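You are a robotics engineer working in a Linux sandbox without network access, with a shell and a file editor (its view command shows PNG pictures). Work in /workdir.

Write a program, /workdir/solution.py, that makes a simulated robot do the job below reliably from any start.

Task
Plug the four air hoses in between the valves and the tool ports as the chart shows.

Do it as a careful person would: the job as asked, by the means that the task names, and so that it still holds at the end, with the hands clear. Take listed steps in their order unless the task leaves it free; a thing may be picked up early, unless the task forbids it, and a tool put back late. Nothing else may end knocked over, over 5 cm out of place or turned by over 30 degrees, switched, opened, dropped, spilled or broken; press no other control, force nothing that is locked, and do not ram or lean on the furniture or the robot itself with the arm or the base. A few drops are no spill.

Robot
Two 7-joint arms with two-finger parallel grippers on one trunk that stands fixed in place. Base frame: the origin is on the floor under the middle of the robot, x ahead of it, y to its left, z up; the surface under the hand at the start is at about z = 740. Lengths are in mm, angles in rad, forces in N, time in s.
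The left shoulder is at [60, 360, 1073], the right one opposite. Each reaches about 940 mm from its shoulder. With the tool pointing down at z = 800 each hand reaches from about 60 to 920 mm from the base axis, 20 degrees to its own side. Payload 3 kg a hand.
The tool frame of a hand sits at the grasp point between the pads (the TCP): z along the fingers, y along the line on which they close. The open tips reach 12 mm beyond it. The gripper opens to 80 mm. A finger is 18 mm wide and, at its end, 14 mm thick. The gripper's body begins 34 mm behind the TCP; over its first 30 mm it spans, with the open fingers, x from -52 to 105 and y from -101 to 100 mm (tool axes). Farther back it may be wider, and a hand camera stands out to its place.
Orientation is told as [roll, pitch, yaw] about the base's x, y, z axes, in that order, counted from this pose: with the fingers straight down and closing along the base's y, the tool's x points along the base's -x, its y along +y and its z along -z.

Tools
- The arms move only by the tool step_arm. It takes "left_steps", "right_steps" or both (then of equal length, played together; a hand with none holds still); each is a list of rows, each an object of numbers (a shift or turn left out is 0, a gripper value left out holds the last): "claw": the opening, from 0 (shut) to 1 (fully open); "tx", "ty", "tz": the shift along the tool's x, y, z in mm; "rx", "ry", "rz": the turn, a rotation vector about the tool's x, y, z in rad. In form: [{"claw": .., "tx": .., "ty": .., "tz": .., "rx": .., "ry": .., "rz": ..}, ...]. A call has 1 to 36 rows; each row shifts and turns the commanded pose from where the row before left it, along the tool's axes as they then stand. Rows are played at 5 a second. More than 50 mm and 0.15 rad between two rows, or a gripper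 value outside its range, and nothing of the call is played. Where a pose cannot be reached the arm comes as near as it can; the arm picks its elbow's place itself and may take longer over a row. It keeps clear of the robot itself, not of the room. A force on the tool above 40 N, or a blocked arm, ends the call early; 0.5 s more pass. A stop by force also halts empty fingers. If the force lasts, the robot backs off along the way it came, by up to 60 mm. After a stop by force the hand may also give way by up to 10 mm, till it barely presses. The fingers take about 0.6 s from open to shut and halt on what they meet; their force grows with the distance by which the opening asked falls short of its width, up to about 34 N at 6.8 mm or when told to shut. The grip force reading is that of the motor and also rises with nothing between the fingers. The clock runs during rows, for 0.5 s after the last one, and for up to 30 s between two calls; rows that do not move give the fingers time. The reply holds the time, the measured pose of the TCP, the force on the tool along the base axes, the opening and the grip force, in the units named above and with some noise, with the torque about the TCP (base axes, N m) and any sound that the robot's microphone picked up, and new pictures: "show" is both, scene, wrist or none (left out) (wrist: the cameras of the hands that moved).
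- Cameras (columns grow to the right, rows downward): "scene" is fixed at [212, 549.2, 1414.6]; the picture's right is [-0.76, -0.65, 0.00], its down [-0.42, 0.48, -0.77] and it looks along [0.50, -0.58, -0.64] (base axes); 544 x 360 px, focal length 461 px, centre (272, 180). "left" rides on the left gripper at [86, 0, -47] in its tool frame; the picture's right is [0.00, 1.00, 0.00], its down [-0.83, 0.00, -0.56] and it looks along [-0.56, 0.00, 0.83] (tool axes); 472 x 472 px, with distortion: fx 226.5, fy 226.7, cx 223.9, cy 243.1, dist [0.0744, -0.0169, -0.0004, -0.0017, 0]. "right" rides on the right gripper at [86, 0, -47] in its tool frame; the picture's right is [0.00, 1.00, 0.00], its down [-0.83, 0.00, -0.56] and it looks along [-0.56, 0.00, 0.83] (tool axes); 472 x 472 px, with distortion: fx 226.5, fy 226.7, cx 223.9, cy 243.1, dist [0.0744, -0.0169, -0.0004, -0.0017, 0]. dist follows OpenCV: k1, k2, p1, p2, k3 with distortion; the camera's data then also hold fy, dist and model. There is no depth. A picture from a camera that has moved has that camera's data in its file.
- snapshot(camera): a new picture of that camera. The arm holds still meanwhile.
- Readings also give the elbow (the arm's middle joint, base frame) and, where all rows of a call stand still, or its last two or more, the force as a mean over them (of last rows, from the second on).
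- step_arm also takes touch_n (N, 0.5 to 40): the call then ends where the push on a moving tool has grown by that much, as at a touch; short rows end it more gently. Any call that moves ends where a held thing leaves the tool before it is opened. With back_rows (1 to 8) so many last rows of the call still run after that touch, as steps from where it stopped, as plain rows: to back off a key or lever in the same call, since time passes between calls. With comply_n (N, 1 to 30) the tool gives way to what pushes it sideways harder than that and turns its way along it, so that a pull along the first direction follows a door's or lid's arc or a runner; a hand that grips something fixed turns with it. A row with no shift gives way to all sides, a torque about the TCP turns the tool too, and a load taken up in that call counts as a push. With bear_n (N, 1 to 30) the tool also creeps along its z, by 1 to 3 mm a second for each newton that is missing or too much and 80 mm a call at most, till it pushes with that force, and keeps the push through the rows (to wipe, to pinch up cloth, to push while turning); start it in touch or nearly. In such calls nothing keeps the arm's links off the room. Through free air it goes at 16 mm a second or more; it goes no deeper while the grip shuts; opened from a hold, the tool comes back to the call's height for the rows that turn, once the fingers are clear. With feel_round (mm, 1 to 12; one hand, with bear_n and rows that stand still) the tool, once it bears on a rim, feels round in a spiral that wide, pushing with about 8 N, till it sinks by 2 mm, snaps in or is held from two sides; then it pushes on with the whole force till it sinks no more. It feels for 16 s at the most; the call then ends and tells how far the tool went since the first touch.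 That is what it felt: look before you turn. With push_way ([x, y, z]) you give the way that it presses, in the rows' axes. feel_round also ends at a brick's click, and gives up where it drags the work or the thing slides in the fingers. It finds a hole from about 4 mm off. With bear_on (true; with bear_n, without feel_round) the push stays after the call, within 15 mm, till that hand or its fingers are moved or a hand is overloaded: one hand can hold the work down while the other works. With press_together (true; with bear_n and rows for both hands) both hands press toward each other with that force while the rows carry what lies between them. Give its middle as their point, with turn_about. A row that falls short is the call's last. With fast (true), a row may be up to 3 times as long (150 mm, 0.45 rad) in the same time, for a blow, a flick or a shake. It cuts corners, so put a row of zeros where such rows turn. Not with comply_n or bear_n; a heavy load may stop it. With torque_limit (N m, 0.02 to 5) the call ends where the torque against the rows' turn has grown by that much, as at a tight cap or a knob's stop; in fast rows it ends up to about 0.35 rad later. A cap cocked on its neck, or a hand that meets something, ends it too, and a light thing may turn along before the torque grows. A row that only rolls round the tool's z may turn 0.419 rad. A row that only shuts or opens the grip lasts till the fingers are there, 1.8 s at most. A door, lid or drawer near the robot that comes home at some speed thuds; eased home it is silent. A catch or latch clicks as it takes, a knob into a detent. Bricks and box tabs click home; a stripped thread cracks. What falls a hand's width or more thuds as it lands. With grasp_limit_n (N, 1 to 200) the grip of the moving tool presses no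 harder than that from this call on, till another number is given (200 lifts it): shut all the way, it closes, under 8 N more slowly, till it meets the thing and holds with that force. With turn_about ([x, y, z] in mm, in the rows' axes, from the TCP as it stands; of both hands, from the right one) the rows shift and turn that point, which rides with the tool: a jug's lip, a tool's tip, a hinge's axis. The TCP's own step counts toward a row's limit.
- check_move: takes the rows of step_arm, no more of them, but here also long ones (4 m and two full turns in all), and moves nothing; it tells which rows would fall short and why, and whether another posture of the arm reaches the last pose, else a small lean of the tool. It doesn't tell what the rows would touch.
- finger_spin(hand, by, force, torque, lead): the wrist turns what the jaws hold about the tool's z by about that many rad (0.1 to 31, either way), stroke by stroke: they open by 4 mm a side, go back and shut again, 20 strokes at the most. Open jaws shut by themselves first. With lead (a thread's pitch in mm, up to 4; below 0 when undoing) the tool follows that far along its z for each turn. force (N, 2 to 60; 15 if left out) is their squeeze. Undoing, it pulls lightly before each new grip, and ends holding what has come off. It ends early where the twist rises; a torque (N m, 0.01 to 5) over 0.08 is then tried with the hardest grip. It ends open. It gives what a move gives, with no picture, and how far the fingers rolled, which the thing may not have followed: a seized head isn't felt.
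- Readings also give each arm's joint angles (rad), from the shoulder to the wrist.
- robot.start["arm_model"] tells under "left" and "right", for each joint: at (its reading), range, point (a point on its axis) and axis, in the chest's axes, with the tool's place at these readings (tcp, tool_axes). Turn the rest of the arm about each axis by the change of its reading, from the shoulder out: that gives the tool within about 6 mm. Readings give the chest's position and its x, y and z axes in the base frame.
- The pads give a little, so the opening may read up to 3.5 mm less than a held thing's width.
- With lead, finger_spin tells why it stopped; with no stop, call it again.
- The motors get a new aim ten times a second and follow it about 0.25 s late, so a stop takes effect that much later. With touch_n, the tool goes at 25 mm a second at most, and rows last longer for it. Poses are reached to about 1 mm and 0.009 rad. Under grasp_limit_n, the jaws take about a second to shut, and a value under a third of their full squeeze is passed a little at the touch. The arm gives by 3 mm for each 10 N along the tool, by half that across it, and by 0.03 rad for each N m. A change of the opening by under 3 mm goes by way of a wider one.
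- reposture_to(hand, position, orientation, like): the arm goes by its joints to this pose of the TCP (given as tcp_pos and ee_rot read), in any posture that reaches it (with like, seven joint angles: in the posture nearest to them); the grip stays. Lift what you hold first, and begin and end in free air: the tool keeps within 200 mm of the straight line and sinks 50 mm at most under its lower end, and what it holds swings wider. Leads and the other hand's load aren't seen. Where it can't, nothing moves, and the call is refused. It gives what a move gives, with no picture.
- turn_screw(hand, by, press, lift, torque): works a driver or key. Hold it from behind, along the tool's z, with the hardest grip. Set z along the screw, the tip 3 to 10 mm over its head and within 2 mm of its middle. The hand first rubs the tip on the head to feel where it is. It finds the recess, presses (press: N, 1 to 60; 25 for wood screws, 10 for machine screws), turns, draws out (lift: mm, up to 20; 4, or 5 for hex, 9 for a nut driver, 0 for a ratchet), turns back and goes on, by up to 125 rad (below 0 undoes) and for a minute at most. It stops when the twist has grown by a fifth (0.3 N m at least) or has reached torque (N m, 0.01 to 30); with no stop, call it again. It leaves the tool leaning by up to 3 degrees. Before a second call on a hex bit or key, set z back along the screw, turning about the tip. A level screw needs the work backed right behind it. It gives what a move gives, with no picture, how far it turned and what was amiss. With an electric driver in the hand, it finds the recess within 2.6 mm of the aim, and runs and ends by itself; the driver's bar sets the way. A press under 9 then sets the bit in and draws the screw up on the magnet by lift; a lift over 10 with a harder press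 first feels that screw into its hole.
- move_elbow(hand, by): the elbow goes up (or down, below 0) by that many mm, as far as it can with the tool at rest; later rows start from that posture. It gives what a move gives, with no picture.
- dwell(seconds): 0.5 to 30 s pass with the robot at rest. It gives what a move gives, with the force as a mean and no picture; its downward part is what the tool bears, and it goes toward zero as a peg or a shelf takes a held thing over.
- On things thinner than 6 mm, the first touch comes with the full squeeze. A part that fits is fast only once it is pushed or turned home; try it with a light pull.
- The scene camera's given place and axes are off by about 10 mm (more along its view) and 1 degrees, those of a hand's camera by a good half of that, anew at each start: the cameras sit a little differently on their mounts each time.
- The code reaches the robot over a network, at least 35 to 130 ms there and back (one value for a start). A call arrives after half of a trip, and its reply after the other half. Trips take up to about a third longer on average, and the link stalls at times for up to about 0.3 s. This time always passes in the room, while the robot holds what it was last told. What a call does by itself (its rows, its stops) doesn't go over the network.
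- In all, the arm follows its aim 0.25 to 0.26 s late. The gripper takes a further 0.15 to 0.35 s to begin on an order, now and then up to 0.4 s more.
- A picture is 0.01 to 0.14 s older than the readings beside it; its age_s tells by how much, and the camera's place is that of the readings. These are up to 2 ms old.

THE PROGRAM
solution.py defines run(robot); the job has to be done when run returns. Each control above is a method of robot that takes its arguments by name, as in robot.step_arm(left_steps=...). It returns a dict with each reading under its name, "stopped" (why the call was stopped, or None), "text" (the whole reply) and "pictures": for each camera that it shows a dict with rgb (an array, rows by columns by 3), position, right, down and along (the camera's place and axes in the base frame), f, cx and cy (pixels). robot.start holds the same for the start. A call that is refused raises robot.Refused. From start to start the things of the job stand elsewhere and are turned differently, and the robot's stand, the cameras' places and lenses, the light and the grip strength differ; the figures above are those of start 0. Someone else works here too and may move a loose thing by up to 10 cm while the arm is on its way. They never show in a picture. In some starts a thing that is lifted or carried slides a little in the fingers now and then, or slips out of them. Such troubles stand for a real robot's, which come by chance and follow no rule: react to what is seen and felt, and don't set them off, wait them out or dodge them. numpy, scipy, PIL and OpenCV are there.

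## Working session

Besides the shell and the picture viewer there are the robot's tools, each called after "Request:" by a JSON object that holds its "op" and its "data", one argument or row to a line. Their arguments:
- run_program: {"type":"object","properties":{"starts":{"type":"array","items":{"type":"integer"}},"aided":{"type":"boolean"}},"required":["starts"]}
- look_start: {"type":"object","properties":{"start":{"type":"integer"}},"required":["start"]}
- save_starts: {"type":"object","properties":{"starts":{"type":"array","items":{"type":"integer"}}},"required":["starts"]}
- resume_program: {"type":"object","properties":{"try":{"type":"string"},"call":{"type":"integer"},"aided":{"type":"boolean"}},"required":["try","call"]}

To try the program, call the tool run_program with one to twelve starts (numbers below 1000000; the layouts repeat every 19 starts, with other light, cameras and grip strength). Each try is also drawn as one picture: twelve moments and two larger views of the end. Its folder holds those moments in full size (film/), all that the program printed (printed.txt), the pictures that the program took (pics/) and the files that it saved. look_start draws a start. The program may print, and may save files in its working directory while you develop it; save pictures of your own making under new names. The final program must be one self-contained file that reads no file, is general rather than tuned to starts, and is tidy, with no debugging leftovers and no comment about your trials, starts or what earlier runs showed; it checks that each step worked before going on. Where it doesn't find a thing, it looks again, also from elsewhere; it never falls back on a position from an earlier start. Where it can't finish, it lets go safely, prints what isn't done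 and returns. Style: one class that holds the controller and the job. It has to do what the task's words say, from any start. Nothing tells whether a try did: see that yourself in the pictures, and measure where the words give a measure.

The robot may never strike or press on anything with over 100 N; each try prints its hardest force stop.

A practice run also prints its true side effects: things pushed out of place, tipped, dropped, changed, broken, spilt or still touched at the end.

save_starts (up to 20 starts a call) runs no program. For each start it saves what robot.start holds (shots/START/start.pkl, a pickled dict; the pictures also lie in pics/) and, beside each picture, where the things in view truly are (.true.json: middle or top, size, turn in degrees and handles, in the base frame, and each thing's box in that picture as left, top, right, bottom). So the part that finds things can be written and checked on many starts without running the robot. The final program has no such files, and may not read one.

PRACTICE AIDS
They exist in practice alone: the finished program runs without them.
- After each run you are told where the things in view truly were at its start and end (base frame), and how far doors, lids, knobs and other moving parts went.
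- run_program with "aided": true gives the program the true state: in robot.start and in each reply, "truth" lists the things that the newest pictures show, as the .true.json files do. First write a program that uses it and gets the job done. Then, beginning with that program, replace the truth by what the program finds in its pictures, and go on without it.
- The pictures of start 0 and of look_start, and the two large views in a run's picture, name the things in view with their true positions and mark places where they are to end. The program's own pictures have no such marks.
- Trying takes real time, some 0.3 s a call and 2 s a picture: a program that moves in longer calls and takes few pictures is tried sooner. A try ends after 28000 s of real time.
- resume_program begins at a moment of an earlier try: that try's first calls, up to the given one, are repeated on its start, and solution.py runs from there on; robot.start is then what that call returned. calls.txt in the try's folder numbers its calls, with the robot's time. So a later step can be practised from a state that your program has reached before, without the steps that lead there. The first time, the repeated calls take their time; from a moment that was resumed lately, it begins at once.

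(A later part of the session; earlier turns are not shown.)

```bash
cd /workdir; cat src/00_head.py src/10_move.py src/20_cam.py
```

```text
"""Plugs four air hoses in between the valves and the tool ports as the chart shows."""
import itertools
from types import SimpleNamespace as Record

import cv2
import numpy as np
from scipy.optimize import least_squares
from scipy.spatial.transform import Rotation

HANDS = ("left", "right")
SIDE = {"left": 1, "right": -1}
COLOURS = ("red", "yellow", "blue", "black")
UP = np.array([0.0, 0.0, 1.0])
TOOL_DOWN = np.diag([-1.0, 1.0, -1.0])
CAMERA_AT = np.array([86.0, 0.0, -47.0])
CAMERA_LOOK = np.array([-0.5624, 0.0, 0.8269])
TABLE_GUESS = 740.0

# The two manifolds, in mm. A block's frame sits on the table under the middle of its row of
# labels, x towards the sockets. "body" is the block's (x from, x to, half length), "fitting" the
# (x, half width, height) of the solenoid or nipple that goes with each socket.
BLOCKS = {
    "valve": Record(pitch=60.1, label=(28.3, 26.4), label_z=38.6, socket_x=46.7, body=(-21, 70, 133), fitting=(0, 18, 38.6)),
    "port": Record(pitch=76.2, label=(24.4, 66.5), label_z=24.3, socket_x=40.3, body=(-15, 76, 161), fitting=(86, 10, 22)),
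}
BLOCK_TOP = 24.0
SOCKET_TOP = 46.0

# A plug is told by the middle of its sleeve and the direction of its tip.
TIP = 37.5
# Its outline: (along, across, towards the eye, outward along, outward across, weight, kind).
# Kind 0 is an edge of the coloured part, kind 1 one of the bare metal.
OUTLINE = np.array([(s, side * t, u, ds, side * dt, weight, kind) for side in (-1, 1) for s, t, u, ds, dt, weight, kind in (
    *((s, 7.5, 0, 0, 1, 1.0, 0) for s in (-8, -4, 0, 4, 8)),
    (10.5, 2.0, 7.2, 1, 0, 1.0, 0), (10.5, 5.0, 5.6, 1, 0, 1.0, 0), (-10.5, 5.3, 5.3, -1, 0, 1.5, 0),
    *((s, 3.0, 0, 0, 1, 0.8, 0) for s in (-15, -20, -26)),
    *((s, 8.6, 0, 0, 1, 0.6, 1) for s in (13, 17, 21)),
    *((s, 3.5, 0, 0, 1, 0.6, 1) for s in (27, 31, 35)),
    (23.5, 6.0, 5.5, 1, 0, 0.8, 1), (TIP, 1.2, 3.0, 1, 0, 0.8, 1))])

GRIP_ANGLE = 48.0
OPENING = 36.0
ARCH_TOP = 275.0
# Where a tilted hand may lean over the blocks, 180 being towards the robot.
LEANS = {"left": np.arange(70.0, 201, 10), "right": np.arange(160.0, 291, 10)}

# The hand without its fingers, as boxes in the tool frame: middle, half size, turn about y.
HAND = (((0, 0, -42), (20, 101, 8), 0), ((0, 0, -78), (29, 101, 28), 0), ((-40, 0, -60), (12, 21, 22), 0),
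        ((88.5, 0, -59.5), (12, 15, 15), -39), ((52, 0, -77), (27, 5, 5), -25), ((0, 0, -180), (48, 48, 75), 0))


class Trouble(Exception):
    """A step did not work out."""


class HoseJob:
    def __init__(self, robot):
        self.robot = robot
        self.state = dict(robot.start)
        self.posture = {hand: list(robot.start[hand + "_joint angles"]) for hand in HANDS}
        self.mount = {hand: np.zeros(6) for hand in HANDS}
        self.table = TABLE_GUESS
        self.blocks = {}
        self.seated = {}
        self.free_end = {}
        self.lying = {}
        self.side = {}
        self.grip = {}
        self.partner = np.zeros((0, 5))
        self.chart = None
        self.random = np.random.default_rng(0)

    # ------------------------------------------------------------------ geometry

    @staticmethod
    def other(hand):
        return HANDS[hand == "left"]

    @staticmethod
    def unit(v):
        v = np.asarray(v, float)
        return v / (np.linalg.norm(v, axis=-1, keepdims=True) + 1e-12)

    @staticmethod
    def heading(degrees):
        a = np.radians(degrees)
        return np.stack([np.cos(a), np.sin(a), np.zeros_like(a)], -1)

    @staticmethod
    def bearing(v):
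        return np.degrees(np.arctan2(v[..., 1], v[..., 0])) % 360

    @staticmethod
    def wrap(degrees):
        return (degrees + 180) % 360 - 180

    def frame(self, direction, side, angle):
        """Tool axes that hold a plug at this angle to the fingers, with the camera on that side of it."""
        side, a = self.unit(side - direction * (side @ direction)), np.radians(angle)
        x, z = direction * np.sin(a) + side * np.cos(a), direction * np.cos(a) - side * np.sin(a)
        return np.array([x, np.cross(z, x), z]).T

    def leaning(self, azimuth, tilt):
        """Tool axes with the camera towards the azimuth and the hand tilted that way."""
        return self.frame(-UP, self.heading(azimuth), tilt)

    @staticmethod
    def azimuth(axes):
        """Where the camera of a hand stands, 180 being towards the robot."""
        _, _, z, w = Rotation.from_matrix(axes @ TOOL_DOWN).as_quat(canonical=True)
        return 180 + np.degrees(2 * np.arctan2(z, w))

    # ------------------------------------------------------------------ what is in the way

    def ground(self, points, margin=0.0):
        """The height of the table, the blocks and the seated plugs, grown sideways by the margin."""
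        height = np.zeros(points.shape[:-1])
        for name, pose in self.blocks.items():
            block, (c, s) = BLOCKS[name], (np.cos(pose[3]), np.sin(pose[3]))
            dx, dy = points[..., 0] - pose[0], points[..., 1] - pose[1]
            x, y = c * dx + s * dy, c * dy - s * dx
            slot = np.clip(np.round(1.5 - y / block.pitch), 0, 3).astype(int)
            beside = abs(y - (1.5 - slot) * block.pitch) - margin
            tops = np.array([SOCKET_TOP + 34 * ((name, i) in self.seated) for i in range(4)])
            body = (x > block.body[0] - margin) & (x < block.body[1] + margin) & (abs(y) < block.body[2] + margin)
            fitting = (abs(x - block.fitting[0]) < block.fitting[1] + margin) & (beside < block.fitting[1])
            socket = np.hypot(x - block.socket_x, beside + margin) < 10.5 + margin
            height = np.max([height, BLOCK_TOP * body, block.fitting[2] * fitting, tops[slot] * socket], 0)
        return self.table + height

    def arch(self, colour):
        """Points along a hose that has an end in a socket, from that end on."""
        ends = [(self.socket(*key) + 34 * UP, UP) for key, owner in self.seated.items() if owner == colour]
        if len(ends) == 1 and colour in self.free_end:
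            plug = self.free_end[colour]
            ends.append((plug.centre - 10 * plug.direction, -plug.direction))
        (a, out_a), (b, out_b), t = ends[0], ends[-1], np.linspace(0, 1, 36)[:, None]
        points = (1 - t) ** 3 * a + 3 * (1 - t) ** 2 * t * (a + 235 * out_a) + 3 * (1 - t) * t * t * (b + 235 * out_b) + t ** 3 * b
        steady = self.connected(colour)
        return np.c_[points, 3 + (60 if steady else 80) * t * (1 - t), 0.05 + 0.2 * abs(2 * t - 1) ** 6 + (0 if steady else 0.07)]

    def soft_things(self, held=None, wanted=None):
        """Points on the hoses: x, y, z, radius, and how bad it is to touch them.

        Of a held hose only the foot counts, of one whose free end is wanted only the far leg."""
        things = [self.partner] + [points for colour, points in self.lying.items() if colour != held]
        for colour in set(self.seated.values()):
            things.append(self.arch(colour)[:4 if colour == held else 16 if colour == wanted else None])
        return np.concatenate(things)

    @staticmethod
    def hand_boxes(width, load=()):
        fingers = [box for side in (-1, 1) for box in (((0, side * (width / 2 + 7), -1), (9, 7, 13), 0),
                                                       ((0, side * (width / 2 + 14), -25), (10, 11, 10), 0))]
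        return [(np.array(middle, float), np.array(half, float), Rotation.from_euler("y", turn, degrees=True).as_matrix())
                for middle, half, turn in (*fingers, *HAND, *load)]

    def hand_points(self, boxes):
        """Points on the boxes, each with the room that it needs below it."""
        points = []
        for index, (middle, half, axes) in enumerate(boxes):
            spacing = 24 if half.min() > 40 else 13 if half.max() > 30 else 8
            grid = np.stack(np.meshgrid(*(np.linspace(-h, h, int(2 * h / spacing) + 2) for h in half)), -1).reshape(-1, 3)
            skin = grid[np.isclose(abs(grid), half).any(1)]
            points.append(np.c_[middle + skin @ axes.T, np.full(len(skin), -1.0 if index in (0, 2) else 3.0)])
        return np.concatenate(points)

    def hand_as_thing(self, pose, width):
        skin = self.hand_points(self.hand_boxes(width))[::2, :3]
        return np.c_[pose[0] + skin @ pose[1].T, np.tile([12.0, 0.1], (len(skin), 1))]

    def crowding(self, poses, width, margin=0.0, load=(), held=None, wanted=None):
        """For each pose of a hand how badly it runs into things; 0 where it is clear of all."""
        places, axes = np.array([p for p, _ in poses]), np.array([r for _, r in poses])
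        boxes = self.hand_boxes(width, load)
        skin = self.hand_points(boxes)
        points = places[:, None] + skin[:, :3] @ axes.transpose(0, 2, 1)
        lack = skin[:, 3] + margin + self.ground(points, 2 + margin) - points[..., 2]
        cost = np.clip(lack, 0, 8).max(1) * 3
        soft = self.soft_things(held, wanted)
        soft = soft[(abs(soft[:, :3] - places.mean(0)) < np.ptp(places, axis=0) + 280).all(1)]
        local, gap = (soft[:, :3] - places[:, None]) @ axes, np.inf
        for middle, half, turn in boxes:
            gap = np.minimum(gap, np.linalg.norm(np.maximum(abs((local - middle) @ turn) - half, 0), axis=2))
        return cost + np.clip(soft[:, 3] + margin - gap, 0, None) @ soft[:, 4]

    def pinching(self, poses, width, colour):
        """For each pose of a hand how much of other hoses it would pinch on shutting."""
        soft = self.soft_things(colour)
        local = np.array([(soft[:, :3] - p) @ axes for p, axes in poses])
        return 0.5 * (abs(local - [0, 0, 4]) < [17, width / 2 + 2, 18]).all(2).sum(1)

    # ------------------------------------------------------------------ moving

    def pose(self, hand):
        return (np.array(self.state[hand + "_tcp_pos"], float),
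                Rotation.from_euler("xyz", self.state[hand + "_ee_rot"]).as_matrix() @ TOOL_DOWN)

    @staticmethod
    def in_step(ways, step, turn):
        """Each hand's way cut into equally many small steps."""
        poses = {hand: [way[0]] for hand, way in ways.items()}
        for legs in zip(*(zip(way, way[1:]) for way in ways.values())):
            shifts = [goal[0] - start[0] for start, goal in legs]
            spins = [Rotation.from_matrix(start[1].T @ goal[1]).as_rotvec() for start, goal in legs]
            count = int(max(np.linalg.norm(shifts, axis=1).max() / step, np.linalg.norm(spins, axis=1).max() / turn)) + 1
            parts = np.arange(1, count + 1)[:, None] / count
            for hand, ((p, axes), _), shift, spin in zip(ways, legs, shifts, spins):
                poses[hand] += zip(p + parts * shift, axes @ Rotation.from_rotvec(parts * spin).as_matrix())
        return poses

    def poses_along(self, way, step, turn):
        return self.in_step({None: way}, step, turn)[None]

    def rows(self, ways, step, turn):
        """For each hand the rows that take it along its way."""
        poses = self.in_step({hand: [self.pose(hand), *way] for hand, way in ways.items()}, step, turn)
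        return {hand: [dict(zip(("tx", "ty", "tz", "rx", "ry", "rz"),
                                map(float, [*(goal - p) @ axes, *Rotation.from_matrix(axes.T @ goal_axes).as_rotvec()])))
                       for (p, axes), (goal, goal_axes) in zip(way, way[1:])] for hand, way in poses.items()}

    def play(self, rows, **options):
        """Plays the rows of one hand or both, and notices when a plug gets out of the fingers."""
        for first in range(0, max(map(len, rows.values())), 36):
            reply = self.robot.step_arm(**{hand + "_steps": some[first:first + 36] for hand, some in rows.items()}, **options)
            self.state.update(reply)
            for hand in [hand for hand in self.grip if self.state[hand + "_width"] < self.grip[hand].least_width]:
                raise Trouble(f"the {self.grip.pop(hand).colour} plug slipped out of the {hand} hand")
            if reply["stopped"]:
                break
        return reply

    def reachable(self, ways):
        for step, turn in ((40, 0.14), (70, 0.25), (150, 0.5)):
            rows = self.rows(ways, step, turn)
            if max(map(len, rows.values())) <= 36:
                break
        try:
            return "every row is in reach" in self.robot.check_move(**{hand + "_steps": some for hand, some in rows.items()})["text"]
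        except self.robot.Refused:
            return False

    def miss(self, hand, pose):
        """How far the hand is from a pose, in mm; a degree counts as one."""
        p, axes = self.pose(hand)
        return np.linalg.norm(p - pose[0]) + np.degrees(Rotation.from_matrix(axes.T @ pose[1]).magnitude())

    def move(self, ways, step=40.0, turn=0.13, **options):
        reply = self.play(self.rows(ways, step, turn), **options)
        for hand, way in ways.items():
            if reply["stopped"] or self.miss(hand, way[-1]) > 15:
                raise Trouble(f"the {hand} hand did not get to its goal ({reply['stopped'] or 'out of reach'})")

    def creep(self, hand, goal, axes=None, touch=6.0, step=5.0):
        """Moves slowly to a pose; False if it touches something first."""
        pose = (goal, self.pose(hand)[1] if axes is None else axes)
        for _ in range(2):
            if self.play(self.rows({hand: [pose]}, step, 0.05), touch_n=touch)["stopped"]:
                return False
            if self.miss(hand, pose) < 1.2:
                break
        return self.miss(hand, pose) < 6

    def set_opening(self, hand, width):
        if width == 0 or abs(self.state[hand + "_width"] - width) > 2:
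            self.play({hand: [{"claw": width / 80}] + [{}] * 2})
        return self.state[hand + "_width"]

    def route(self, hand, goal, onward=(), load=(), held=None, heights=(0, 70, 200), limit=6.0):
        """A clear way to the goal that the arm can follow, or None. It backs out, swings round and comes in."""
        start, width = self.pose(hand), self.state[hand + "_width"]
        halves = [Rotation.from_matrix(axes @ TOOL_DOWN).as_quat(canonical=True) for _, axes in (start, goal)]
        middle = ((start[0] + goal[0]) / 2, Rotation.from_quat(halves[0] + halves[1]).as_matrix() @ TOOL_DOWN)
        ways = []
        for outs, rise in itertools.product(itertools.product((0, 60, 130), repeat=3), heights):
            level = max(start[0][2], goal[0][2]) + rise if rise or load else 0
            way = [start] + [(np.r_[(p + out * self.heading(self.azimuth(axes)))[:2], max(p[2], level)], axes)
                             for out, (p, axes) in zip(outs, (start, middle, goal))] + [goal]
            ways.append((sum(np.linalg.norm(b[0] - a[0]) for a, b in zip(way, way[1:])), way))
        floor, roomy_floor = (max(self.crowding([start, goal], width, margin, load, held)) for margin in (0.0, 8.0))
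        rated, checks = [], 0
        for length, way in sorted(ways, key=lambda item: item[0]):
            poses = self.poses_along(way, 25, 0.2)
            cost = max(self.crowding(poses, width, 0.0, load, held)) - floor + 0.1 * max(
                0, max(self.crowding(poses, width, 8.0, load, held)) - roomy_floor)
            if cost < 0.2 and checks < 8:
                checks += 1
                if self.reachable({hand: [*way[1:], *onward]}):
                    return way[1:]
            else:
                rated.append((cost + 0.004 * length, cost, way))
        for _, cost, way in sorted(rated, key=lambda item: item[0])[:6]:
            if cost < limit and self.reachable({hand: [*way[1:], *onward]}):
                return way[1:]
        return None

    def rest(self, hand):
        pose = (np.array([290.0, SIDE[hand] * 580.0, self.table + 230]), TOOL_DOWN)
        if self.miss(hand, pose) < 10:
            return
        way = self.route(hand, pose, limit=40.0)
        if way:
            self.move({hand: way})
        try:
            self.state.update(self.robot.reposture_to(hand=hand, position=pose[0].tolist(), orientation=[0.0, 0.0, 0.0],
                                                      like=self.posture[hand]))
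        except self.robot.Refused:
            pass

    def use(self, hand):
        """Gets the other hand out of the way, or minds it if it holds something."""
        other, self.partner = self.other(hand), np.zeros((0, 5))
        if other in self.grip:
            self.partner = self.hand_as_thing(self.pose(other), self.state[other + "_width"])
        else:
            self.rest(other)

    def snap(self, hand):
        self.play({hand: [{}] * 2})
        reply = self.robot.snapshot(camera=hand)
        self.state.update(reply)
        return self.make_view(hand, reply["pictures"][hand])

    def look(self, hand, target, stances, count, dip=0.0):
        """Views of the target from the first stances (azimuth, tilt, distance) that the hand can take.

        With dip the target lies that many degrees off the camera's axis, away from the fingers."""
        self.use(hand)
        views, sight = [], Rotation.from_euler("y", dip, degrees=True).apply(CAMERA_LOOK)
        for azimuth, tilt, distance in stances:
            axes = self.leaning(azimuth, tilt)
            pose = (target - axes @ (CAMERA_AT + distance * sight), axes)
            if len(views) < count and abs(azimuth - 180) < 125 and self.crowding([pose], self.state[hand + "_width"], 12.0)[0] < 0.3:
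                way = self.route(hand, pose)
                if way:
                    self.move({hand: way})
                    views.append(self.snap(hand))
        return views

    # ------------------------------------------------------------------ cameras

    def make_view(self, camera, picture):
        u, _, vt = np.linalg.svd(np.array([picture["right"], picture["down"], picture["along"]]).T)
        lens = np.array([[picture["f"], 0, picture["cx"]],
                         [0, picture.get("fy", picture["f"]), picture["cy"]], [0, 0, 1]], float)
        view = Record(camera=camera, rgb=np.asarray(picture["rgb"]), lens=lens, maps={},
                      dist=np.array(picture.get("dist", np.zeros(5)), float),
                      given=(np.array(picture["position"], float), u @ vt))
        if camera in HANDS:
            view.tool, view.width = self.pose(camera), self.state[camera + "_width"]
        return self.remount(view, self.mount.get(camera, np.zeros(6)))

    @staticmethod
    def remount(view, mount):
        p, axes = view.given
        view.p, view.axes = p + axes @ mount[:3], axes @ Rotation.from_rotvec(mount[3:]).as_matrix()
        return view

    @staticmethod
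    def project(view, points):
        """Pixels of points; those behind the camera land outside the picture."""
        q = (np.asarray(points) - view.p) @ view.axes
        depth = np.maximum(q[..., 2], 1e-3)
        x, y = np.clip(q[..., 0] / depth, -1.8, 1.8), np.clip(q[..., 1] / depth, -1.8, 1.8)
        k1, k2, p1, p2, k3 = view.dist
        r = x * x + y * y
        bounded = np.minimum(r, 2.4)
        f = 1 + bounded * (k1 + bounded * (k2 + bounded * k3))
        return np.stack([(x * f + 2 * p1 * x * y + p2 * (r + 2 * x * x)) * view.lens[0, 0] + view.lens[0, 2],
                         (y * f + p1 * (r + 2 * y * y) + 2 * p2 * x * y) * view.lens[1, 1] + view.lens[1, 2]], -1)

    @staticmethod
    def undistort(view, pixels):
        return cv2.undistortPoints(np.asarray(pixels, float).reshape(-1, 1, 2), view.lens, view.dist)[:, 0]

    def rays(self, view, pixels):
        flat = self.undistort(view, pixels)
        return self.unit(np.c_[flat, np.ones(len(flat))] @ view.axes.T)

    def on_plane(self, view, pixels, z):
        d = self.rays(view, pixels)
        return view.p + d * ((z - view.p[2]) / np.minimum(d[:, 2], -1e-3))[:, None]

    @staticmethod
    def sample(image, pixels, outside=0.0):
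        flat = np.asarray(pixels, np.float32).reshape(-1, 2)
        count = len(flat)
        grid = np.pad(flat, ((0, -count % 256), (0, 0))).reshape(-1, 256, 2)
        values = cv2.remap(image, grid, None, cv2.INTER_LINEAR, borderValue=[outside] * 4)
        return values.reshape(-1, *image.shape[2:])[:count].reshape(np.shape(pixels)[:-1] + image.shape[2:])

    def colour_map(self, view, name):
        """How much each pixel looks like the named colour, from 0 to 1."""
        if name not in view.maps:
            rgb = view.rgb.astype(np.float32)
            top = rgb.max(2)
            greyish = (rgb.min(2) > 0.6 * top) & (top >= np.percentile(top, 60))
            white = np.median(rgb[greyish], 0) if greyish.any() else np.full(3, 150.0, np.float32)
            r, g, b = np.moveaxis(rgb / white, 2, 0)
            top = np.maximum(np.maximum(r, g), b)
            ramp = lambda value, low, high: np.clip((value - low) / (high - low), 0, 1).astype(np.float32)
            view.maps.update(
                grey=(r + g + b) / 3,
                white=np.minimum(np.minimum(r, g), b),
                red=ramp((r - np.maximum(g, b)) / (r + 0.08), 0.12, 0.5),
                yellow=ramp((np.minimum(r, 1.25 * g) - b) / (r + 0.08), 0.15, 0.65) * ramp(r / (g + 0.01), 0.85, 1.0)
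                * ramp(g / (r + 0.01), 0.5, 0.65),
                blue=ramp((b - np.maximum(r, g)) / (b + 0.08), 0.08, 0.33),
                green=ramp((g - np.maximum(r, b)) / (g + 0.08), 0.08, 0.24),
                black=ramp(top, 0.55, 0.2) * ramp((top - np.minimum(np.minimum(r, g), b)) / (top + 0.15), 0.4, 0.2))
        return view.maps[name]
```

```bash
cd /workdir; cat src/30_survey.py src/40_plug.py
```

```text
    # ------------------------------------------------------------------ the blocks and the chart

    def on_block(self, name, points, pose=None):
        pose = self.blocks[name] if pose is None else pose
        return Rotation.from_rotvec([0, 0, pose[3]]).apply(np.reshape(points, (-1, 3))).reshape(np.shape(points)) + pose[:3]

    @staticmethod
    def label_corners(name):
        block = BLOCKS[name]
        return np.array([[[sx * block.label[0] / 2, (1.5 - i) * block.pitch + sy * block.label[1] / 2, block.label_z]
                          for sx, sy in ((1, 1), (1, -1), (-1, -1), (-1, 1))] for i in range(4)])

    def socket(self, name, index):
        block = BLOCKS[name]
        return self.on_block(name, [block.socket_x, (1.5 - index) * block.pitch, SOCKET_TOP])

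    def green_block(self, view):
        """The middle of the green block as this view shows it, or None."""
        mask = cv2.morphologyEx((self.colour_map(view, "green") > 0.5).astype(np.uint8), cv2.MORPH_CLOSE, np.ones((7, 7)))
        for outline in sorted(cv2.findContours(mask, cv2.RETR_EXTERNAL, cv2.CHAIN_APPROX_NONE)[0], key=len, reverse=True)[:4]:
            points = self.on_plane(view, outline[:, 0], self.table + BLOCK_TOP)
            middle, size, _ = cv2.minAreaRect(points[:, :2].astype(np.float32))
            if 200 < max(size) < 420 and 50 < min(size) < 170 and np.hypot(*middle) < 1100:
                return np.array([*middle, self.table + BLOCK_TOP])
        return None

    def match_block(self, view, name, around):
        """The rough pose of a block, from its row of labels in a view from above."""
        block, step = BLOCKS[name], 2.0
        x, y = np.meshgrid(np.arange(-18, 19, step), np.arange(-160, 161, step), indexing="ij")
        beside = np.min([abs(y - (1.5 - i) * block.pitch) for i in range(4)], 0)
        outside = np.maximum(abs(x) - block.label[0] / 2, beside - block.label[1] / 2)
        template = np.where(outside < 0, 0.8, 0.15 if name == "port" else np.where(outside < 5, 0.0, 0.7)).astype(np.float32)
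        u, v = np.meshgrid(np.arange(-230, 231, step), np.arange(-330, 331, step), indexing="ij")
        grid = np.stack([u, v, np.full_like(u, block.label_z)], -1)
        best = (0.0, None)
        for yaw in np.radians(np.arange(-50, 51, 2.0)):
            frame = np.array([around[0], around[1], self.table, yaw])
            flat = self.sample(self.colour_map(view, "white"), self.project(view, self.on_block(name, grid, frame)), 0.7)
            _, score, _, (col, row) = cv2.minMaxLoc(cv2.matchTemplate(flat, template, cv2.TM_CCOEFF_NORMED))
            if score > best[0]:
                best = (score, np.r_[self.on_block(name, [u[row, col] + 18, v[row, col] + 160, 0], frame), yaw])
        return best

    def white_quads(self, view):
        """The corners of all light four-sided patches, to a fraction of a pixel."""
        light, found = self.colour_map(view, "white"), []
        for level in np.arange(0.35, 1.4, 0.1):
            for outline in cv2.findContours((light > level).astype(np.uint8), cv2.RETR_CCOMP, cv2.CHAIN_APPROX_NONE)[0]:
                area = -cv2.contourArea(outline, True)
                if not 250 < area < 12000:
                    continue
                hull = cv2.convexHull(outline)
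                quad = cv2.approxPolyDP(hull, 0.025 * cv2.arcLength(hull, True), True)[:, 0].astype(np.float32)
                if (len(quad) == 4 and min(area, cv2.contourArea(quad)) > 0.9 * cv2.contourArea(hull)
                        and quad.min() > 4 and quad.max() < len(light) - 5
                        and all(np.linalg.norm(quad.mean(0) - other.mean(0)) > 6 for other in found)):
                    found.append(quad)
        return [self.sharpen_quad(view, self.sharpen_quad(view, quad)) for quad in found]

    def sharpen_quad(self, view, quad):
        lines, across = [], np.arange(-2.5, 2.51, 0.25)
        for a, b in zip(quad, np.roll(quad, -1, 0)):
            normal = self.unit([b[1] - a[1], a[0] - b[0]])
            normal *= np.sign(normal @ (a - quad.mean(0)))
            along = a + np.linspace(0.15, 0.85, 12)[:, None] * (b - a)
            values = self.sample(self.colour_map(view, "white"), along[:, None] + across[:, None] * normal)
            fall = np.maximum(values[:, :-1] - values[:, 1:], 0) ** 2 + 1e-12
            edge = self.undistort(view, along + (fall @ (across[:-1] + 0.125) / fall.sum(1))[:, None] * normal)
            normal = np.linalg.svd(edge - edge.mean(0))[2][1]
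            lines.append([*normal, -normal @ edge.mean(0)])
        corners = np.cross(np.roll(lines, 1, 0), lines)
        return self.project(view, view.p + corners / corners[:, 2:] @ view.axes.T)

    def adjust(self, views):
        """Fits the mounts of the hand cameras and the poses of the blocks to the corners of the labels."""
        quads = [self.white_quads(view) for view in views]

        def apply(x):
            self.mount = {"left": x[:6], "right": x[6:12]}
            self.blocks = {"valve": x[[12, 13, 14, 15]], "port": x[[16, 17, 14, 18]]}
            for view in views:
                self.remount(view, self.mount[view.camera])
            return np.concatenate([self.on_block(name, self.label_corners(name)) for name in BLOCKS])

        def errors(x):
            labels = apply(x)
            return np.concatenate([(self.project(view, labels[index]) - quad).ravel() for view, index, quad in pairs]
                                  + [0.3 * x[:12] / np.tile([6, 6, 6, 0.01, 0.01, 0.01], 2)])

        x = np.r_[self.mount["left"], self.mount["right"], self.blocks["valve"], self.blocks["port"][[0, 1, 3]]]
        for reach in (24.0, 8.0, 2.5):
            labels, pairs = apply(x), []
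            for view, found in zip(views, quads):
                for (index, label), quad in itertools.product(enumerate(labels), found):
                    seen = self.on_plane(view, quad, label[0, 2])
                    shift = seen.mean(0) - label.mean(0)
                    gaps = np.linalg.norm(label[:, None] + shift - seen, axis=2)
                    if np.linalg.norm(shift) < reach and gaps.min(1).max() < 1.5 + reach / 5:
                        pairs.append((view, index, quad[gaps.argmin(1)]))
            counts = [sum(view.camera == hand and index // 4 == block for view, index, _ in pairs)
                      for hand in HANDS for block in (0, 1)]
            if min(counts) < 4:
                return False
            fit = least_squares(errors, x, loss="soft_l1", f_scale=0.4, x_scale="jac")
            x = fit.x
        apply(x)
        self.table = x[14]
        return np.median(abs(fit.fun)) < 0.6

    def label_pictures(self, views, name):
        """For each label of a block its upright picture, from the view that shows it largest."""
        pictures = []
        for corners in self.on_block(name, self.label_corners(name)):
            down, right = np.meshgrid(np.linspace(0.06, 0.94, 36), np.linspace(0.03, 0.97, 96 if name == "port" else 36), indexing="ij")
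            grid = corners[0] + right[..., None] * (corners[1] - corners[0]) + down[..., None] * (corners[3] - corners[0])
            layers = [self.sample(self.colour_map(view, "grey"), self.project(view, grid)) for view in views]
            pictures.append(np.median([(layer - layer.mean()) / (layer.std() + 1e-6) for layer in layers], 0).astype(np.float32))
        return pictures

    def chart_bars(self, view, colour):
        """The two ends, in reading order, of each straight level bar of that colour."""
        reading, bars = np.cross(view.axes[:, 2], UP), []
        count, parts = cv2.connectedComponents((self.colour_map(view, colour) > 0.4).astype(np.uint8))
        for part in np.flatnonzero(np.bincount(parts.ravel())[1:] > 80) + 1:
            points = self.undistort(view, np.argwhere(parts == part)[:, ::-1])
            axes = np.linalg.svd(points - points.mean(0), full_matrices=False)[2]
            along, across = axes @ (points - points.mean(0)).T
            if along.std() > 10 * across.std():
                ends = points.mean(0) + np.percentile(along, [0.5, 99.5])[:, None] * axes[0]
                bars.append(ends[np.argsort(ends @ (reading @ view.axes)[:2])])
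        return bars

    def chart_cells(self, view):
        """For each colour the upright pictures of the number and the word at the ends of its bar."""
        def cell(transform, left, right, row, half, width):
            grid = np.stack(np.meshgrid(np.linspace(left, right, width), np.linspace(row - half, row + half, 40)), -1)
            flat = cv2.perspectiveTransform(grid, transform)
            return self.project(view, view.p + np.dstack([flat, np.ones(flat.shape[:2])]) @ view.axes.T)

        best = (0.5, None, None)
        for bars in itertools.product(*(self.chart_bars(view, colour) for colour in COLOURS[:3])):
            order = np.argsort([-bar.mean(0) @ view.axes[2, :2] for bar in bars])
            ends = np.concatenate([bars[i] for i in order])
            for black in range(4):
                rows = [row for row in range(4) if row != black]
                model = np.array([[end, row] for row in rows for end in (0.0, 1.0)])
                transform = cv2.findHomography(model, ends)[0]
                if transform is None:
                    continue
                misfit = abs(cv2.perspectiveTransform(model[None], transform)[0] - ends).max() * view.lens[0, 0]
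                dark = self.sample(self.colour_map(view, "grey"), cell(transform, 0.05, 0.95, black, 0.2, 40), 1.0)
                score = 1 - np.percentile(dark.min(0), 90) / np.percentile(dark, 90) - 0.05 * misfit
                if score > best[0]:
                    best = (score, transform, dict(zip([COLOURS[i] for i in order] + ["black"], rows + [black])))
        _, transform, rows = best
        if transform is None:
            return None
        grey = self.colour_map(view, "grey")
        return {"valve": [self.sample(grey, cell(transform, -0.28, -0.04, rows[colour], 0.38, 40)) for colour in COLOURS],
                "port": [self.sample(grey, cell(transform, 0.98, 1.76, rows[colour], 0.45, 110)) for colour in COLOURS]}

    @staticmethod
    def digit_likeness(label, cell):
        """How well two digits match once both are scaled to the same box."""
        shapes = []
        for picture in (label, cell):
            ink = picture < (np.percentile(picture, 3) + np.percentile(picture, 75)) / 2
            count, _, boxes, middles = cv2.connectedComponentsWithStats(ink.astype(np.uint8))
            if count < 2:
                return 0.0
            off_centre = np.linalg.norm(middles[1:] - np.array(picture.shape[::-1]) / 2, axis=1)
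            x, y, width, height, _ = boxes[1 + np.argmax(boxes[1:, 4] / (3 + off_centre))]
            shapes.append(cv2.GaussianBlur(cv2.resize(picture[y:y + height, x:x + width], (16, 24)), (0, 0), 1.2).ravel())
        return np.corrcoef(shapes)[0, 1]

    @staticmethod
    def word_likeness(label, cell):
        """How well the word on a label matches that in a cell of the chart, whatever its size."""
        return max(cv2.matchTemplate(cell, cv2.resize(label[5:-5, 3:-3], (width, height), interpolation=cv2.INTER_AREA),
                                     cv2.TM_CCOEFF_NORMED).max() for width in range(70, 104, 2) for height in range(18, 34, 2))

    def read_chart(self, view, labels):
        """For each colour its valve and its port, or None if this view leaves doubt."""
        cells = self.chart_cells(view)
        if cells is None:
            return None
        chart = {colour: {} for colour in COLOURS}
        for name, likeness in (("valve", self.digit_likeness), ("port", self.word_likeness)):
            scores = np.array([[likeness(label, cell) for label in labels[name]] for cell in cells[name]])
            ranking = sorted((scores[range(4), choice].sum(), choice) for choice in itertools.permutations(range(4)))
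            if ranking[-1][0] < 2.2 or ranking[-1][0] - ranking[-2][0] < 0.2:
                return None
            for colour, index in zip(COLOURS, ranking[-1][1]):
                chart[colour][name] = index
        return chart

    def find_green_block(self):
        for camera, picture in self.robot.start["pictures"].items():
            middle = self.green_block(self.make_view(camera, picture))
            if middle is not None:
                return middle
        for hand, y in itertools.product(HANDS, (50, 300)):
            for view in self.look(hand, np.array([730.0, SIDE[hand] * y, self.table]), [(180, -10, 380)], 1):
                middle = self.green_block(view)
                if middle is not None:
                    return middle
        raise Trouble("the tool ports were not found")

    def survey(self):
        """Finds the blocks and the true places of the hand cameras, and reads the chart."""
        target, views = self.find_green_block() + [-40, 0, 6], []
        for further in (0, 35, -25):
            for hand in HANDS:
                turn = SIDE[hand] * (1 + further / 150)
                views += self.look(hand, target, [(180, -5, 300 + further), (180 + 35 * turn, 0, 280 + further),
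                                                  (180 - 65 * turn, 0, 270 + further), (180, 25, 270 + further)], 4)
            for name in BLOCKS:
                self.blocks[name] = max((self.match_block(view, name, target) for view in views[::4]), key=lambda fit: fit[0])[1]
            if self.adjust(views):
                break
            self.blocks = {}
        else:
            raise Trouble("the blocks were not found")
        labels = {name: self.label_pictures(views, name) for name in BLOCKS}
        for hand, y, turn, distance in (("right", 0, 0, 430), ("left", 120, 0, 400), ("right", -120, 0, 400),
                                        ("left", 300, -15, 430), ("right", -300, 15, 430), ("left", 0, -25, 340)):
            for view in self.look(hand, self.on_block("port", [300, y, 130]), [(180 + turn, 35, distance)], 1):
                self.chart = self.read_chart(view, labels)
                if self.chart:
                    return
        raise Trouble("the chart could not be read")

    # ------------------------------------------------------------------ finding plugs

    def open_sight(self, view):
        """1 where the view is not taken up by the hand's own fingers."""
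        if "open" not in view.maps:
            mask, (p, axes) = np.ones(view.rgb.shape[:2], np.float32), view.tool
            for side in (-1, 1):
                corners = [(x, side * (view.width / 2 + y), z) for x in (-11, 11)
                           for y, z in ((-3, 14), (16, 14), (-3, -14), (2, -40), (28, -40))]
                cv2.fillConvexPoly(mask, cv2.convexHull(self.project(view, p + np.array(corners) @ axes.T).astype(np.int32)), 0)
            view.maps["open"] = mask
        return view.maps["open"]

    def outline_fit(self, view, colour, centres, directions, gap):
        """For each plug pose the contrast across each edge of its outline, and whether the edge is in sight."""
        s, t, u, ds, dt, _, kind = OUTLINE.T
        sight = self.unit(centres - view.p)
        across = self.unit(np.cross(directions, sight))
        towards = np.cross(directions, across)
        slope = (directions * sight).sum(1)[:, None]
        rim = np.where(s == 10.5, u, u * ds * np.sign(slope))
        edges = centres[:, None] + s[:, None] * directions[:, None] + t[:, None] * across[:, None] + rim[..., None] * towards[:, None]
        reach = np.maximum(gap, 0.9 * np.linalg.norm(centres - view.p, axis=1) / view.lens[0, 0])[:, None, None]
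        outward = reach * (ds[:, None] * np.cross(sight, across)[:, None] + dt[:, None] * across[:, None])
        inner, outer = self.project(view, edges - outward), self.project(view, edges + outward)
        tint, grey = self.colour_map(view, colour), self.colour_map(view, "grey")
        tint_in, grey_in, grey_out = self.sample(tint, inner), self.sample(grey, inner), self.sample(grey, outer)
        metal = np.tanh(4 * abs(grey_in - grey_out) / (grey_in + grey_out + 0.2)) * (1 - 0.8 * tint_in)
        if colour == "black":
            coloured = tint_in * np.tanh(1.8 * np.log((grey_out + 0.03) / (grey_in + 0.03)))
        else:
            coloured = tint_in - self.sample(tint, outer)
        return np.where(kind == 0, coloured, metal), self.sample(self.open_sight(view), outer)

    def plug_score(self, views, colour, centres, directions, gap):
        total = weight = 0.0
        for view in views:
            contrast, in_sight = self.outline_fit(view, colour, centres, directions, gap)
            total, weight = total + (contrast * in_sight) @ OUTLINE[:, 5], weight + in_sight @ OUTLINE[:, 5]
        return total / np.maximum(weight, OUTLINE[:, 5].sum() * max(1.0, 0.7 * len(views)))

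    def climb(self, score, start, spread, rounds=9):
        """The best parameters near start, by the cross-entropy method. score also takes the edge gap."""
        mean, cover = np.array(start, float), np.diag(np.square(spread))
        for gap in np.geomspace(2.2, 0.4, rounds):
            trials = self.random.multivariate_normal(mean, cover, 300)
            best = trials[np.argsort(-score(trials, gap))[:30]]
            mean, cover = best.mean(0), 0.9 * np.cov(best.T) + 0.25 * cover
        return mean

    def refine_plug(self, views, colour, centre, direction, lying=False):
        def score(x, gap):
            directions = self.unit(x[:, 3:])
            doubt = 1e-5 * np.square(x[:, :3] - centre).sum(1)
            if lying:
                doubt += 0.002 * np.abs(x[:, 2] - self.table - 8) + 0.15 * np.abs(directions[:, 2])
            return self.plug_score(views, colour, x[:, :3], directions, gap) - doubt

        x = self.climb(score, np.r_[centre, direction], [2.0] * 3 + [0.13] * 3)
        plug = Record(colour=colour, centre=x[:3], direction=self.unit(x[3:]), views=views, lying=lying)
        plug.score = self.certainty(views, plug)
        return plug

    def certainty(self, views, plug):
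        """Like plug_score, but low where the sleeve's width or one of its ends does not show."""
        fits = [self.outline_fit(view, plug.colour, plug.centre[None], plug.direction[None], 1.5) for view in views]
        contrast, in_sight = np.concatenate([fit[0] for fit in fits]), np.concatenate([fit[1] for fit in fits])
        s = OUTLINE[:, 0]
        weakest = min((contrast * in_sight)[:, part].sum() / max(in_sight[:, part].sum(), 1.0)
                      for part in (abs(s) < 9, s == 10.5, s < -9))
        overall = self.plug_score(views, plug.colour, plug.centre[None], plug.direction[None], 1.5)[0]
        return 0.6 * overall + 0.4 * min(overall, weakest)

    def find_plugs(self, views, colour, low, high, lying=False):
        """The plugs of a colour whose sleeves lie in the box from low to high, best first."""
        points = np.stack(np.meshgrid(*(np.arange(a, b, 3.5) for a, b in zip(low, high))), -1).reshape(-1, 3)
        for patch, keep in (([(0, 0)], 20000), ([(0, 0), (4, 2), (-4, -2), (2, -4), (-2, 4)], 1500)):
            votes = 0.0
            for view in views:
                pixels = self.project(view, points[:, None] + np.array(patch) @ view.axes[:, :2].T)
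                in_sight = self.sample(self.open_sight(view), pixels)
                votes = votes + (self.sample(self.colour_map(view, colour), pixels) * in_sight + 0.35 * (1 - in_sight)).mean(1)
            best = np.argsort(-votes)[:keep]
            points = points[best[votes[best] > 0.5 * len(views)]]
            if not len(points):
                return []
        slopes = (0,) if lying else (-85, -65, -45, -22, 0, 25)
        directions = np.array([self.heading(a) * np.cos(e) + UP * np.sin(e) for e in np.radians(slopes)
                               for a in np.arange(0, 360, 360 / round(1 + 17 * np.cos(e)))])
        scores = np.array([self.plug_score(views, colour, points, np.tile(d, (len(points), 1)), 2.5) for d in directions])
        plugs, top = [], scores.max(0)
        for _ in range(5):
            i = top.argmax()
            if top[i] < 0.2:
                break
            top[np.linalg.norm(points - points[i], axis=1) < 14] = 0
            plugs.append(self.refine_plug(views, colour, points[i], directions[scores[:, i].argmax()], lying))
        plugs.sort(key=lambda plug: -plug.score)
        return [plug for i, plug in enumerate(plugs)
                if all(np.linalg.norm(plug.centre - better.centre) > 13 for better in plugs[:i])]

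    def held_plug(self, hand, grip):
        """How the plug sits in the fingers now, given how it last did."""
        view, (p, axes) = self.snap(hand), self.pose(hand)

        def place(x):
            return x[:, :3], self.unit(np.c_[np.sin(x[:, 3]), x[:, 4], np.cos(x[:, 3])])

        def score(x, gap):
            centres, directions = place(x)
            return (self.plug_score([view], grip.colour, p + centres @ axes.T, directions @ axes.T, gap)
                    - 0.002 * x[:, 1] ** 2 - 10 * x[:, 4] ** 2)

        x = self.climb(score, np.r_[grip.centre, np.radians(grip.angle), 0], [3, 0.5, 3, 0.15, 0.015], 14)
        (centre,), (direction,) = place(x[None])
        return Record(colour=grip.colour, centre=centre, direction=direction, angle=np.degrees(x[3]), score=score(x[None], 1.0)[0])

    def covers(self, view, upper, lower):
        """At how many pixels the upper hose interrupts the lower one."""
        pixels = np.argwhere(self.colour_map(view, upper) * self.open_sight(view) > 0.7)[:, ::-1].astype(float)
        if len(pixels):
            pixels = pixels[self.ground(self.on_plane(view, pixels, self.table + 6), 10) < self.table + 1]
        if not len(pixels):
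            return 0
        offsets = self.heading(np.arange(0.0, 180, 7.5))[:, None, :2] * np.array([-15, -11, -7, 7, 11, 15])[:, None]
        both_sides = self.sample(self.colour_map(view, lower) * self.open_sight(view), pixels[:, None, None] + offsets)
        return int((np.sort(both_sides, 2)[..., 0].max(1) > 0.45).sum())

    def hose_points(self, views, colour):
        """Points of a hose that lies on the table, as soft_things gives them."""
        first = views[0]
        pixels = np.argwhere(self.colour_map(first, colour) * self.open_sight(first) > 0.6)[:, ::-1]
        points = self.on_plane(first, pixels, self.table + 6) if len(pixels) else np.zeros((0, 3))
        points = points[np.unique(np.round(points / 5), axis=0, return_index=True)[1]]
        points = points[(self.ground(points, 8) < self.table + 1) & (np.linalg.norm(points - first.p, axis=1) < 500)]
        return np.c_[points, np.tile([4.0, 0.15], (len(points), 1))]
```

```bash
cd /workdir; cat src/50_hands.py src/60_plan.py; echo ------; cat src_S/60_plan.py
```

```text
    # ------------------------------------------------------------------ taking and plugging in

    def grasp_options(self, plug, angles, leans=(0,), behind=0.0):
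        """Ways to take a plug by its sleeve, or by the hose that far behind it, with how crowded each is."""
        options, level = [], abs(plug.direction[2]) < 0.7
        first = self.unit(UP - plug.direction * plug.direction[2] if level else np.cross([0, 1, 0], plug.direction))
        floor = float(self.ground(plug.centre - behind * plug.direction))
        for roll, angle, lean in itertools.product((0, -12, 12, -25, 25) if level else range(0, 360, 10), angles, leans):
            side = Rotation.from_rotvec(plug.direction * np.radians(roll)).apply(first)
            direction = plug.direction * np.cos(np.radians(lean)) + side * np.sin(np.radians(lean))
            centre, axes = plug.centre + TIP * (plug.direction - direction), self.frame(direction, side, angle)
            p = centre - (3.5 + behind) * direction + (5.0 if angle > 70 or behind else 6.5) * self.unit(
                side - direction * (side @ direction))
            lowest = p[2] + 12 * axes[2, 2] - 9 * abs(axes[2, 0]) - (OPENING / 2 + 14) * abs(axes[2, 1])
            lift = max(0.0, floor - lowest)
            if axes[2, 2] < -0.45 and abs(self.azimuth(axes) - 180) < 125 and lift < 3.5:
                options += [Record(plug=plug, pose=(p + lift * UP, axes), angle=angle, width=width, low=lowest < floor + 2,
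                                   behind=behind, cost=extra + 0.06 * lean + 0.5 * lift + (0.03 * abs(roll) if level else 0))
                            for width, extra in ((OPENING, 0.0), (26.0, 0.7))]
        for width in (OPENING, 26.0):
            chosen = [option for option in options if option.width == width]
            poses = [(option.pose[0] - back * option.pose[1][:, 2], option.pose[1]) for option in chosen for back in (0, 22, 50)]
            if poses:
                crowded = self.crowding(poses, width, wanted=plug.colour).reshape(-1, 3).max(1)
                for option, cost in zip(chosen, crowded + self.pinching(poses[::3], width, plug.colour)):
                    option.cost += cost
        return sorted(options, key=lambda option: option.cost)

    def take(self, hand, option):
        """Takes the plug as planned. Returns how it sits in the fingers, or None if the arm cannot get there."""
        plug, (p, axes) = option.plug, option.pose
        self.use(hand)
        self.set_opening(hand, option.width)
        way = self.route(hand, (p - 50 * axes[:, 2], axes), onward=[option.pose])
        if way is None:
            return None
        self.move({hand: way}, step=30)
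        view = self.snap(hand)
        now = self.refine_plug([*plug.views, view, view], plug.colour, plug.centre, plug.direction, plug.lying)
        if self.certainty([view], now) < 0.28 or np.linalg.norm(now.centre - plug.centre) > 7:
            raise Trouble(f"the {plug.colour} plug is no longer where it was")
        p = p + (now.centre - plug.centre) * [1, 1, not option.low]
        if not self.creep(hand, p - 6 * axes[:, 2] + 2 * option.low * UP, axes, step=10):
            raise Trouble(f"the hand touched something on its way to the {plug.colour} plug")
        self.creep(hand, p + 3 * option.low * UP, axes, touch=4, step=2)
        if option.low and not self.creep(hand, p - 1.5 * UP, axes, touch=3, step=0.7):
            self.move({hand: [(self.pose(hand)[0] + 0.5 * UP, axes)]})
        width = self.set_opening(hand, 0)
        if not (2 < width < 19.5 if option.behind else 12 < width < 19.5):
            raise Trouble(f"the fingers missed the {plug.colour} plug")
        grip = self.grip[hand] = self.usual_grip(plug.colour, option.angle, 7.3 if option.low else 6.5)
        grip.centre, grip.least_width = grip.centre + option.behind * grip.direction, 2.0 if option.behind else 10.0
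        return grip

    @staticmethod
    def usual_grip(colour, angle=GRIP_ANGLE, beyond=6.5):
        a = np.radians(angle)
        direction, side = np.array([np.sin(a), 0, np.cos(a)]), np.array([np.cos(a), 0, -np.sin(a)])
        return Record(colour=colour, centre=3.5 * direction - beyond * side, direction=direction, angle=angle)

    def let_go(self, hand, width=27.0):
        self.grip.pop(hand, None)
        self.set_opening(hand, width)
        p, axes = self.pose(hand)
        self.creep(hand, p - 55 * axes[:, 2], touch=10, step=10)

    def upright_pose(self, grip, tip, azimuth):
        """The pose of the hand that holds the plug upright with its tip there."""
        axes = self.leaning(azimuth, grip.angle)
        return tip - axes @ (grip.centre + TIP * grip.direction), axes

    def held(self, hand):
        """The plug in a hand, in the base frame."""
        grip, (p, axes) = self.grip[hand], self.pose(hand)
        centre, direction = p + axes @ grip.centre, axes @ grip.direction
        return Record(colour=grip.colour, centre=centre, direction=direction, tip=centre + TIP * direction)

    def press(self, hand, force, way, rows, **options):
        return self.play({hand: [{}] * rows}, bear_n=force, push_way=(way @ self.pose(hand)[1]).tolist(), **options)

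    def push_home(self, hand, mouth, rock):
        """Presses the plug in, leaning it by that much first. True if it then withstands a light pull."""
        if rock:
            p, axes = self.pose(hand)
            self.play({hand: [{"ry": rock / 4}] * 4}, turn_about=((mouth - p) @ axes).tolist(), touch_n=12)
        self.press(hand, 27, -UP, 8)
        home = self.pose(hand)[0]
        self.press(hand, 4, UP, 6)
        if self.pose(hand)[0][2] - home[2] > 2.5 or self.state[hand + "_contact_force"][2] > -2.5:
            return False
        self.press(hand, 2, -UP, 4)
        return True

    def plug_in(self, hand, grip, key, azimuth):
        """From above the socket: feels the plug into it and presses it home."""
        mouth = self.socket(*key)
        for shift, rock in ((0, 0), (-4, -0.08), (4, 0.08), (0, 0)):
            self.held_plug(hand, grip)
            aim = mouth + shift * self.heading(azimuth)
            self.creep(hand, *self.upright_pose(grip, aim + 4 * UP, azimuth), touch=4, step=4)
            rim = self.upright_pose(grip, aim, azimuth)[0]
            self.press(hand, 5, -UP, 4, feel_round=5)
            if rim[2] - self.pose(hand)[0][2] > 3 and self.push_home(hand, mouth, rock):
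                self.seated[key] = grip.colour
                return
            self.creep(hand, np.r_[self.pose(hand)[0][:2], rim[2] + 10])
        raise Trouble(f"the {grip.colour} plug did not go into its socket")

    # ------------------------------------------------------------------ from hand to hand

    def hanging_end(self, holder):
        """Finds the plug that hangs from the hose in this hand, or None."""
        taker, held = self.other(holder), self.held(holder)
        views, facing = [self.snap(holder)], 180 + SIDE[holder] * 75
        for drop, turns in ((70, (0, -25, 25)), (170, (-30, 30, 0))):
            target = held.centre + 45 * self.heading(facing) - drop * UP
            views += self.look(taker, target, [(facing + SIDE[holder] * turn, tilt, distance)
                                               for distance in (240, 300) for turn in turns for tilt in (22, 35)], 1, dip=8)
            for some in (views, views[1:]):
                for plug in self.find_plugs(some, held.colour, held.centre - [150, 150, 320], held.centre + [150, 150, 0]):
                    if len(some) > 1 and plug.score > 0.45 and np.linalg.norm(plug.centre - held.centre) > 18:
                        return plug
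        return None

    def carrying(self, goals, level):
        """The ways on which both hands take a hose up to that level, across, and down to their goals (tip, azimuth)."""
        tips = np.array([[self.held(hand).tip for hand in HANDS], [goals[hand][0] for hand in HANDS]])
        middles, spans = tips.mean(1), tips[:, 1] - tips[:, 0]
        bearings = self.bearing(spans[0]) + np.array([0, self.wrap(self.bearing(spans[1]) - self.bearing(spans[0]))])
        widths = [130.0, max(130.0, np.linalg.norm(spans[1, :2]))]
        ways = {}
        for sign, hand in zip((-1, 1), HANDS):
            stops = np.c_[middles[:, :2], bearings, widths, [self.azimuth(self.pose(hand)[1]), goals[hand][1]]]
            ways[hand] = []
            for part, height in ((0, tips[0, :, 2].max()), (0, level), (0.33, level), (0.67, level), (1, level)):
                x, y, bearing, width, azimuth = stops[0] + part * (stops[1] - stops[0])
                ways[hand].append(self.upright_pose(self.grip[hand], [x, y, height] + sign * width / 2 * self.heading(bearing), azimuth))
            ways[hand].append(self.upright_pose(self.grip[hand], *goals[hand]))
        return ways

------
    # ------------------------------------------------------------------ planning

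    def ends(self, colour):
        """The sockets of a hose, a filled one first."""
        return sorted(self.chart[colour].items(), key=lambda key: key not in self.seated)

    def standing_cost(self, colour, tips, azimuths, tilt=GRIP_ANGLE, margin=2.0):
        """For each place of an upright plug's tip and each azimuth, how crowded a hand that holds it is."""
        stances = [self.upright_pose(self.usual_grip(colour, tilt), np.zeros(3), azimuth) for azimuth in azimuths]
        return np.array([self.crowding([(tip + p - back * axes[:, 2], axes) for p, axes in stances for back in (0, 40)],
                                       27.0, margin, held=colour).reshape(-1, 2).max(1) for tip in tips])

    def socket_cost(self, colour, key, hand):
        return self.standing_cost(colour, [self.socket(*key) - 14 * UP], LEANS[hand])[0]

    def swing(self, colour, first, second, bearing):
        """How far a hose that leaves its first socket on this bearing turns on its way to the second."""
        mouth, mine = self.socket(*first), self.chart[colour]
        stops = [self.socket(*second)]
        for other in set(self.seated.values()) - {colour}:
            if (self.chart[other]["valve"] - mine["valve"]) * (self.chart[other]["port"] - mine["port"]) < 0:
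                stops.insert(0, self.socket("valve", self.chart[other]["valve"]) + 60 * self.heading(180.0))
        total = 0.0
        for stop in stops:
            total, bearing = total + self.wrap(self.bearing(stop - mouth) - bearing), self.bearing(stop - mouth)
        return total

    def finish_cost(self, colour, first, second, hand, bearing, azimuth):
        """The cost of taking a free end on that bearing from that azimuth; the last axis is for the lean at its socket."""
        bearing, azimuth = np.asarray(bearing)[..., None], np.asarray(azimuth)[..., None]
        twist = self.swing(colour, first, second, bearing) - (LEANS[hand] - azimuth)
        return (self.socket_cost(colour, second, hand) + TWIST * (twist / 90) ** 2 + 0.003 * abs(LEANS[hand] - azimuth)
                + np.cos(np.radians(azimuth - bearing)) ** 2)

    def level_spots(self, mouth):
        """Places round a socket where a plug can be stood on its tip, and where it will settle."""
        spots = mouth + np.stack(np.meshgrid(np.arange(-108, 109, 6.0), np.arange(-108, 109, 6.0), 0), -1).reshape(-1, 3)
        spots[:, 2] = self.ground(spots)
        slide = SLIDE * self.unit((mouth - spots) * [1, 1, 0])
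        good = ((spots[:, 2] < mouth[2] - 5) & (np.linalg.norm((spots - mouth)[:, :2], axis=1) > 39 + SLIDE)
                & (spots[:, 0] > self.blocks["valve"][0] - 25) & (self.ground(spots + slide, 12) < spots[:, 2] + 1))
        for part in (0, 1, 2):
            ring = (spots + part * slide)[:, None] + 6.5 * self.heading(np.arange(0.0, 360, 45))
            good &= abs(self.ground(ring) - spots[:, 2:]).max(1) < 1
        return spots[good], (spots + slide)[good]

    def regrasp_cost(self, colour, first, second, hand, tips):
        """For each place of the free end and each lean, the cost of taking it there and plugging it in."""
        return (np.minimum(self.standing_cost(colour, tips, LEANS[hand], margin=3.0),
                           1.5 + self.standing_cost(colour, tips, LEANS[hand], 32.0, 3.0))
                + self.finish_cost(colour, first, second, hand, self.bearing(tips - self.socket(*first))[:, None], LEANS[hand]).min(2))

    def plans(self, colour, hand, hang):
        """Which socket to fill first, from where, and where to stand the other end; best first.

        hang is where the other end hangs: beside the held one and towards the camera."""
        plans = []
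        for first, second in itertools.permutations(self.ends(colour)):
            mouth, entry = self.socket(*first), self.socket_cost(colour, first, hand)
            leans, entry = LEANS[hand][entry < entry.min() + 3], entry[entry < entry.min() + 3]
            spots, settled = self.level_spots(mouth)
            natural = mouth + hang[0] * self.heading(leans + 90) + hang[1] * self.heading(leans)
            pull = np.linalg.norm((spots[:, None] - natural)[..., :2], axis=2)
            near = np.argsort((pull + 10 * entry).min(1))[:45]
            spots, settled, pull = spots[near], settled[near], pull[near]
            under_hand = np.clip(((spots - mouth)[:, None] * self.heading(leans)).sum(2) - 8, 0, None)
            start = entry + (pull / 22) ** 2 + 0.05 * under_hand + TWIST * (self.swing(
                colour, first, second, leans + 90 * np.sign(hang[0])) / 90) ** 2
            self.seated[first] = colour
            for helper in HANDS:
                regrasp = self.regrasp_cost(colour, first, second, helper, settled)
                total = start + regrasp.min(1)[:, None] + 0.3 * (helper != hand)
                plans += [Record(cost=total[spot, i], key=first, azimuth=leans[i], spot=spots[spot], helper=helper,
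                                 regrasp=LEANS[helper][regrasp[spot].argmin()]) for i, spot in enumerate(total.argmin(0))]
            del self.seated[first]
        return sorted(plans, key=lambda plan: plan.cost)
```

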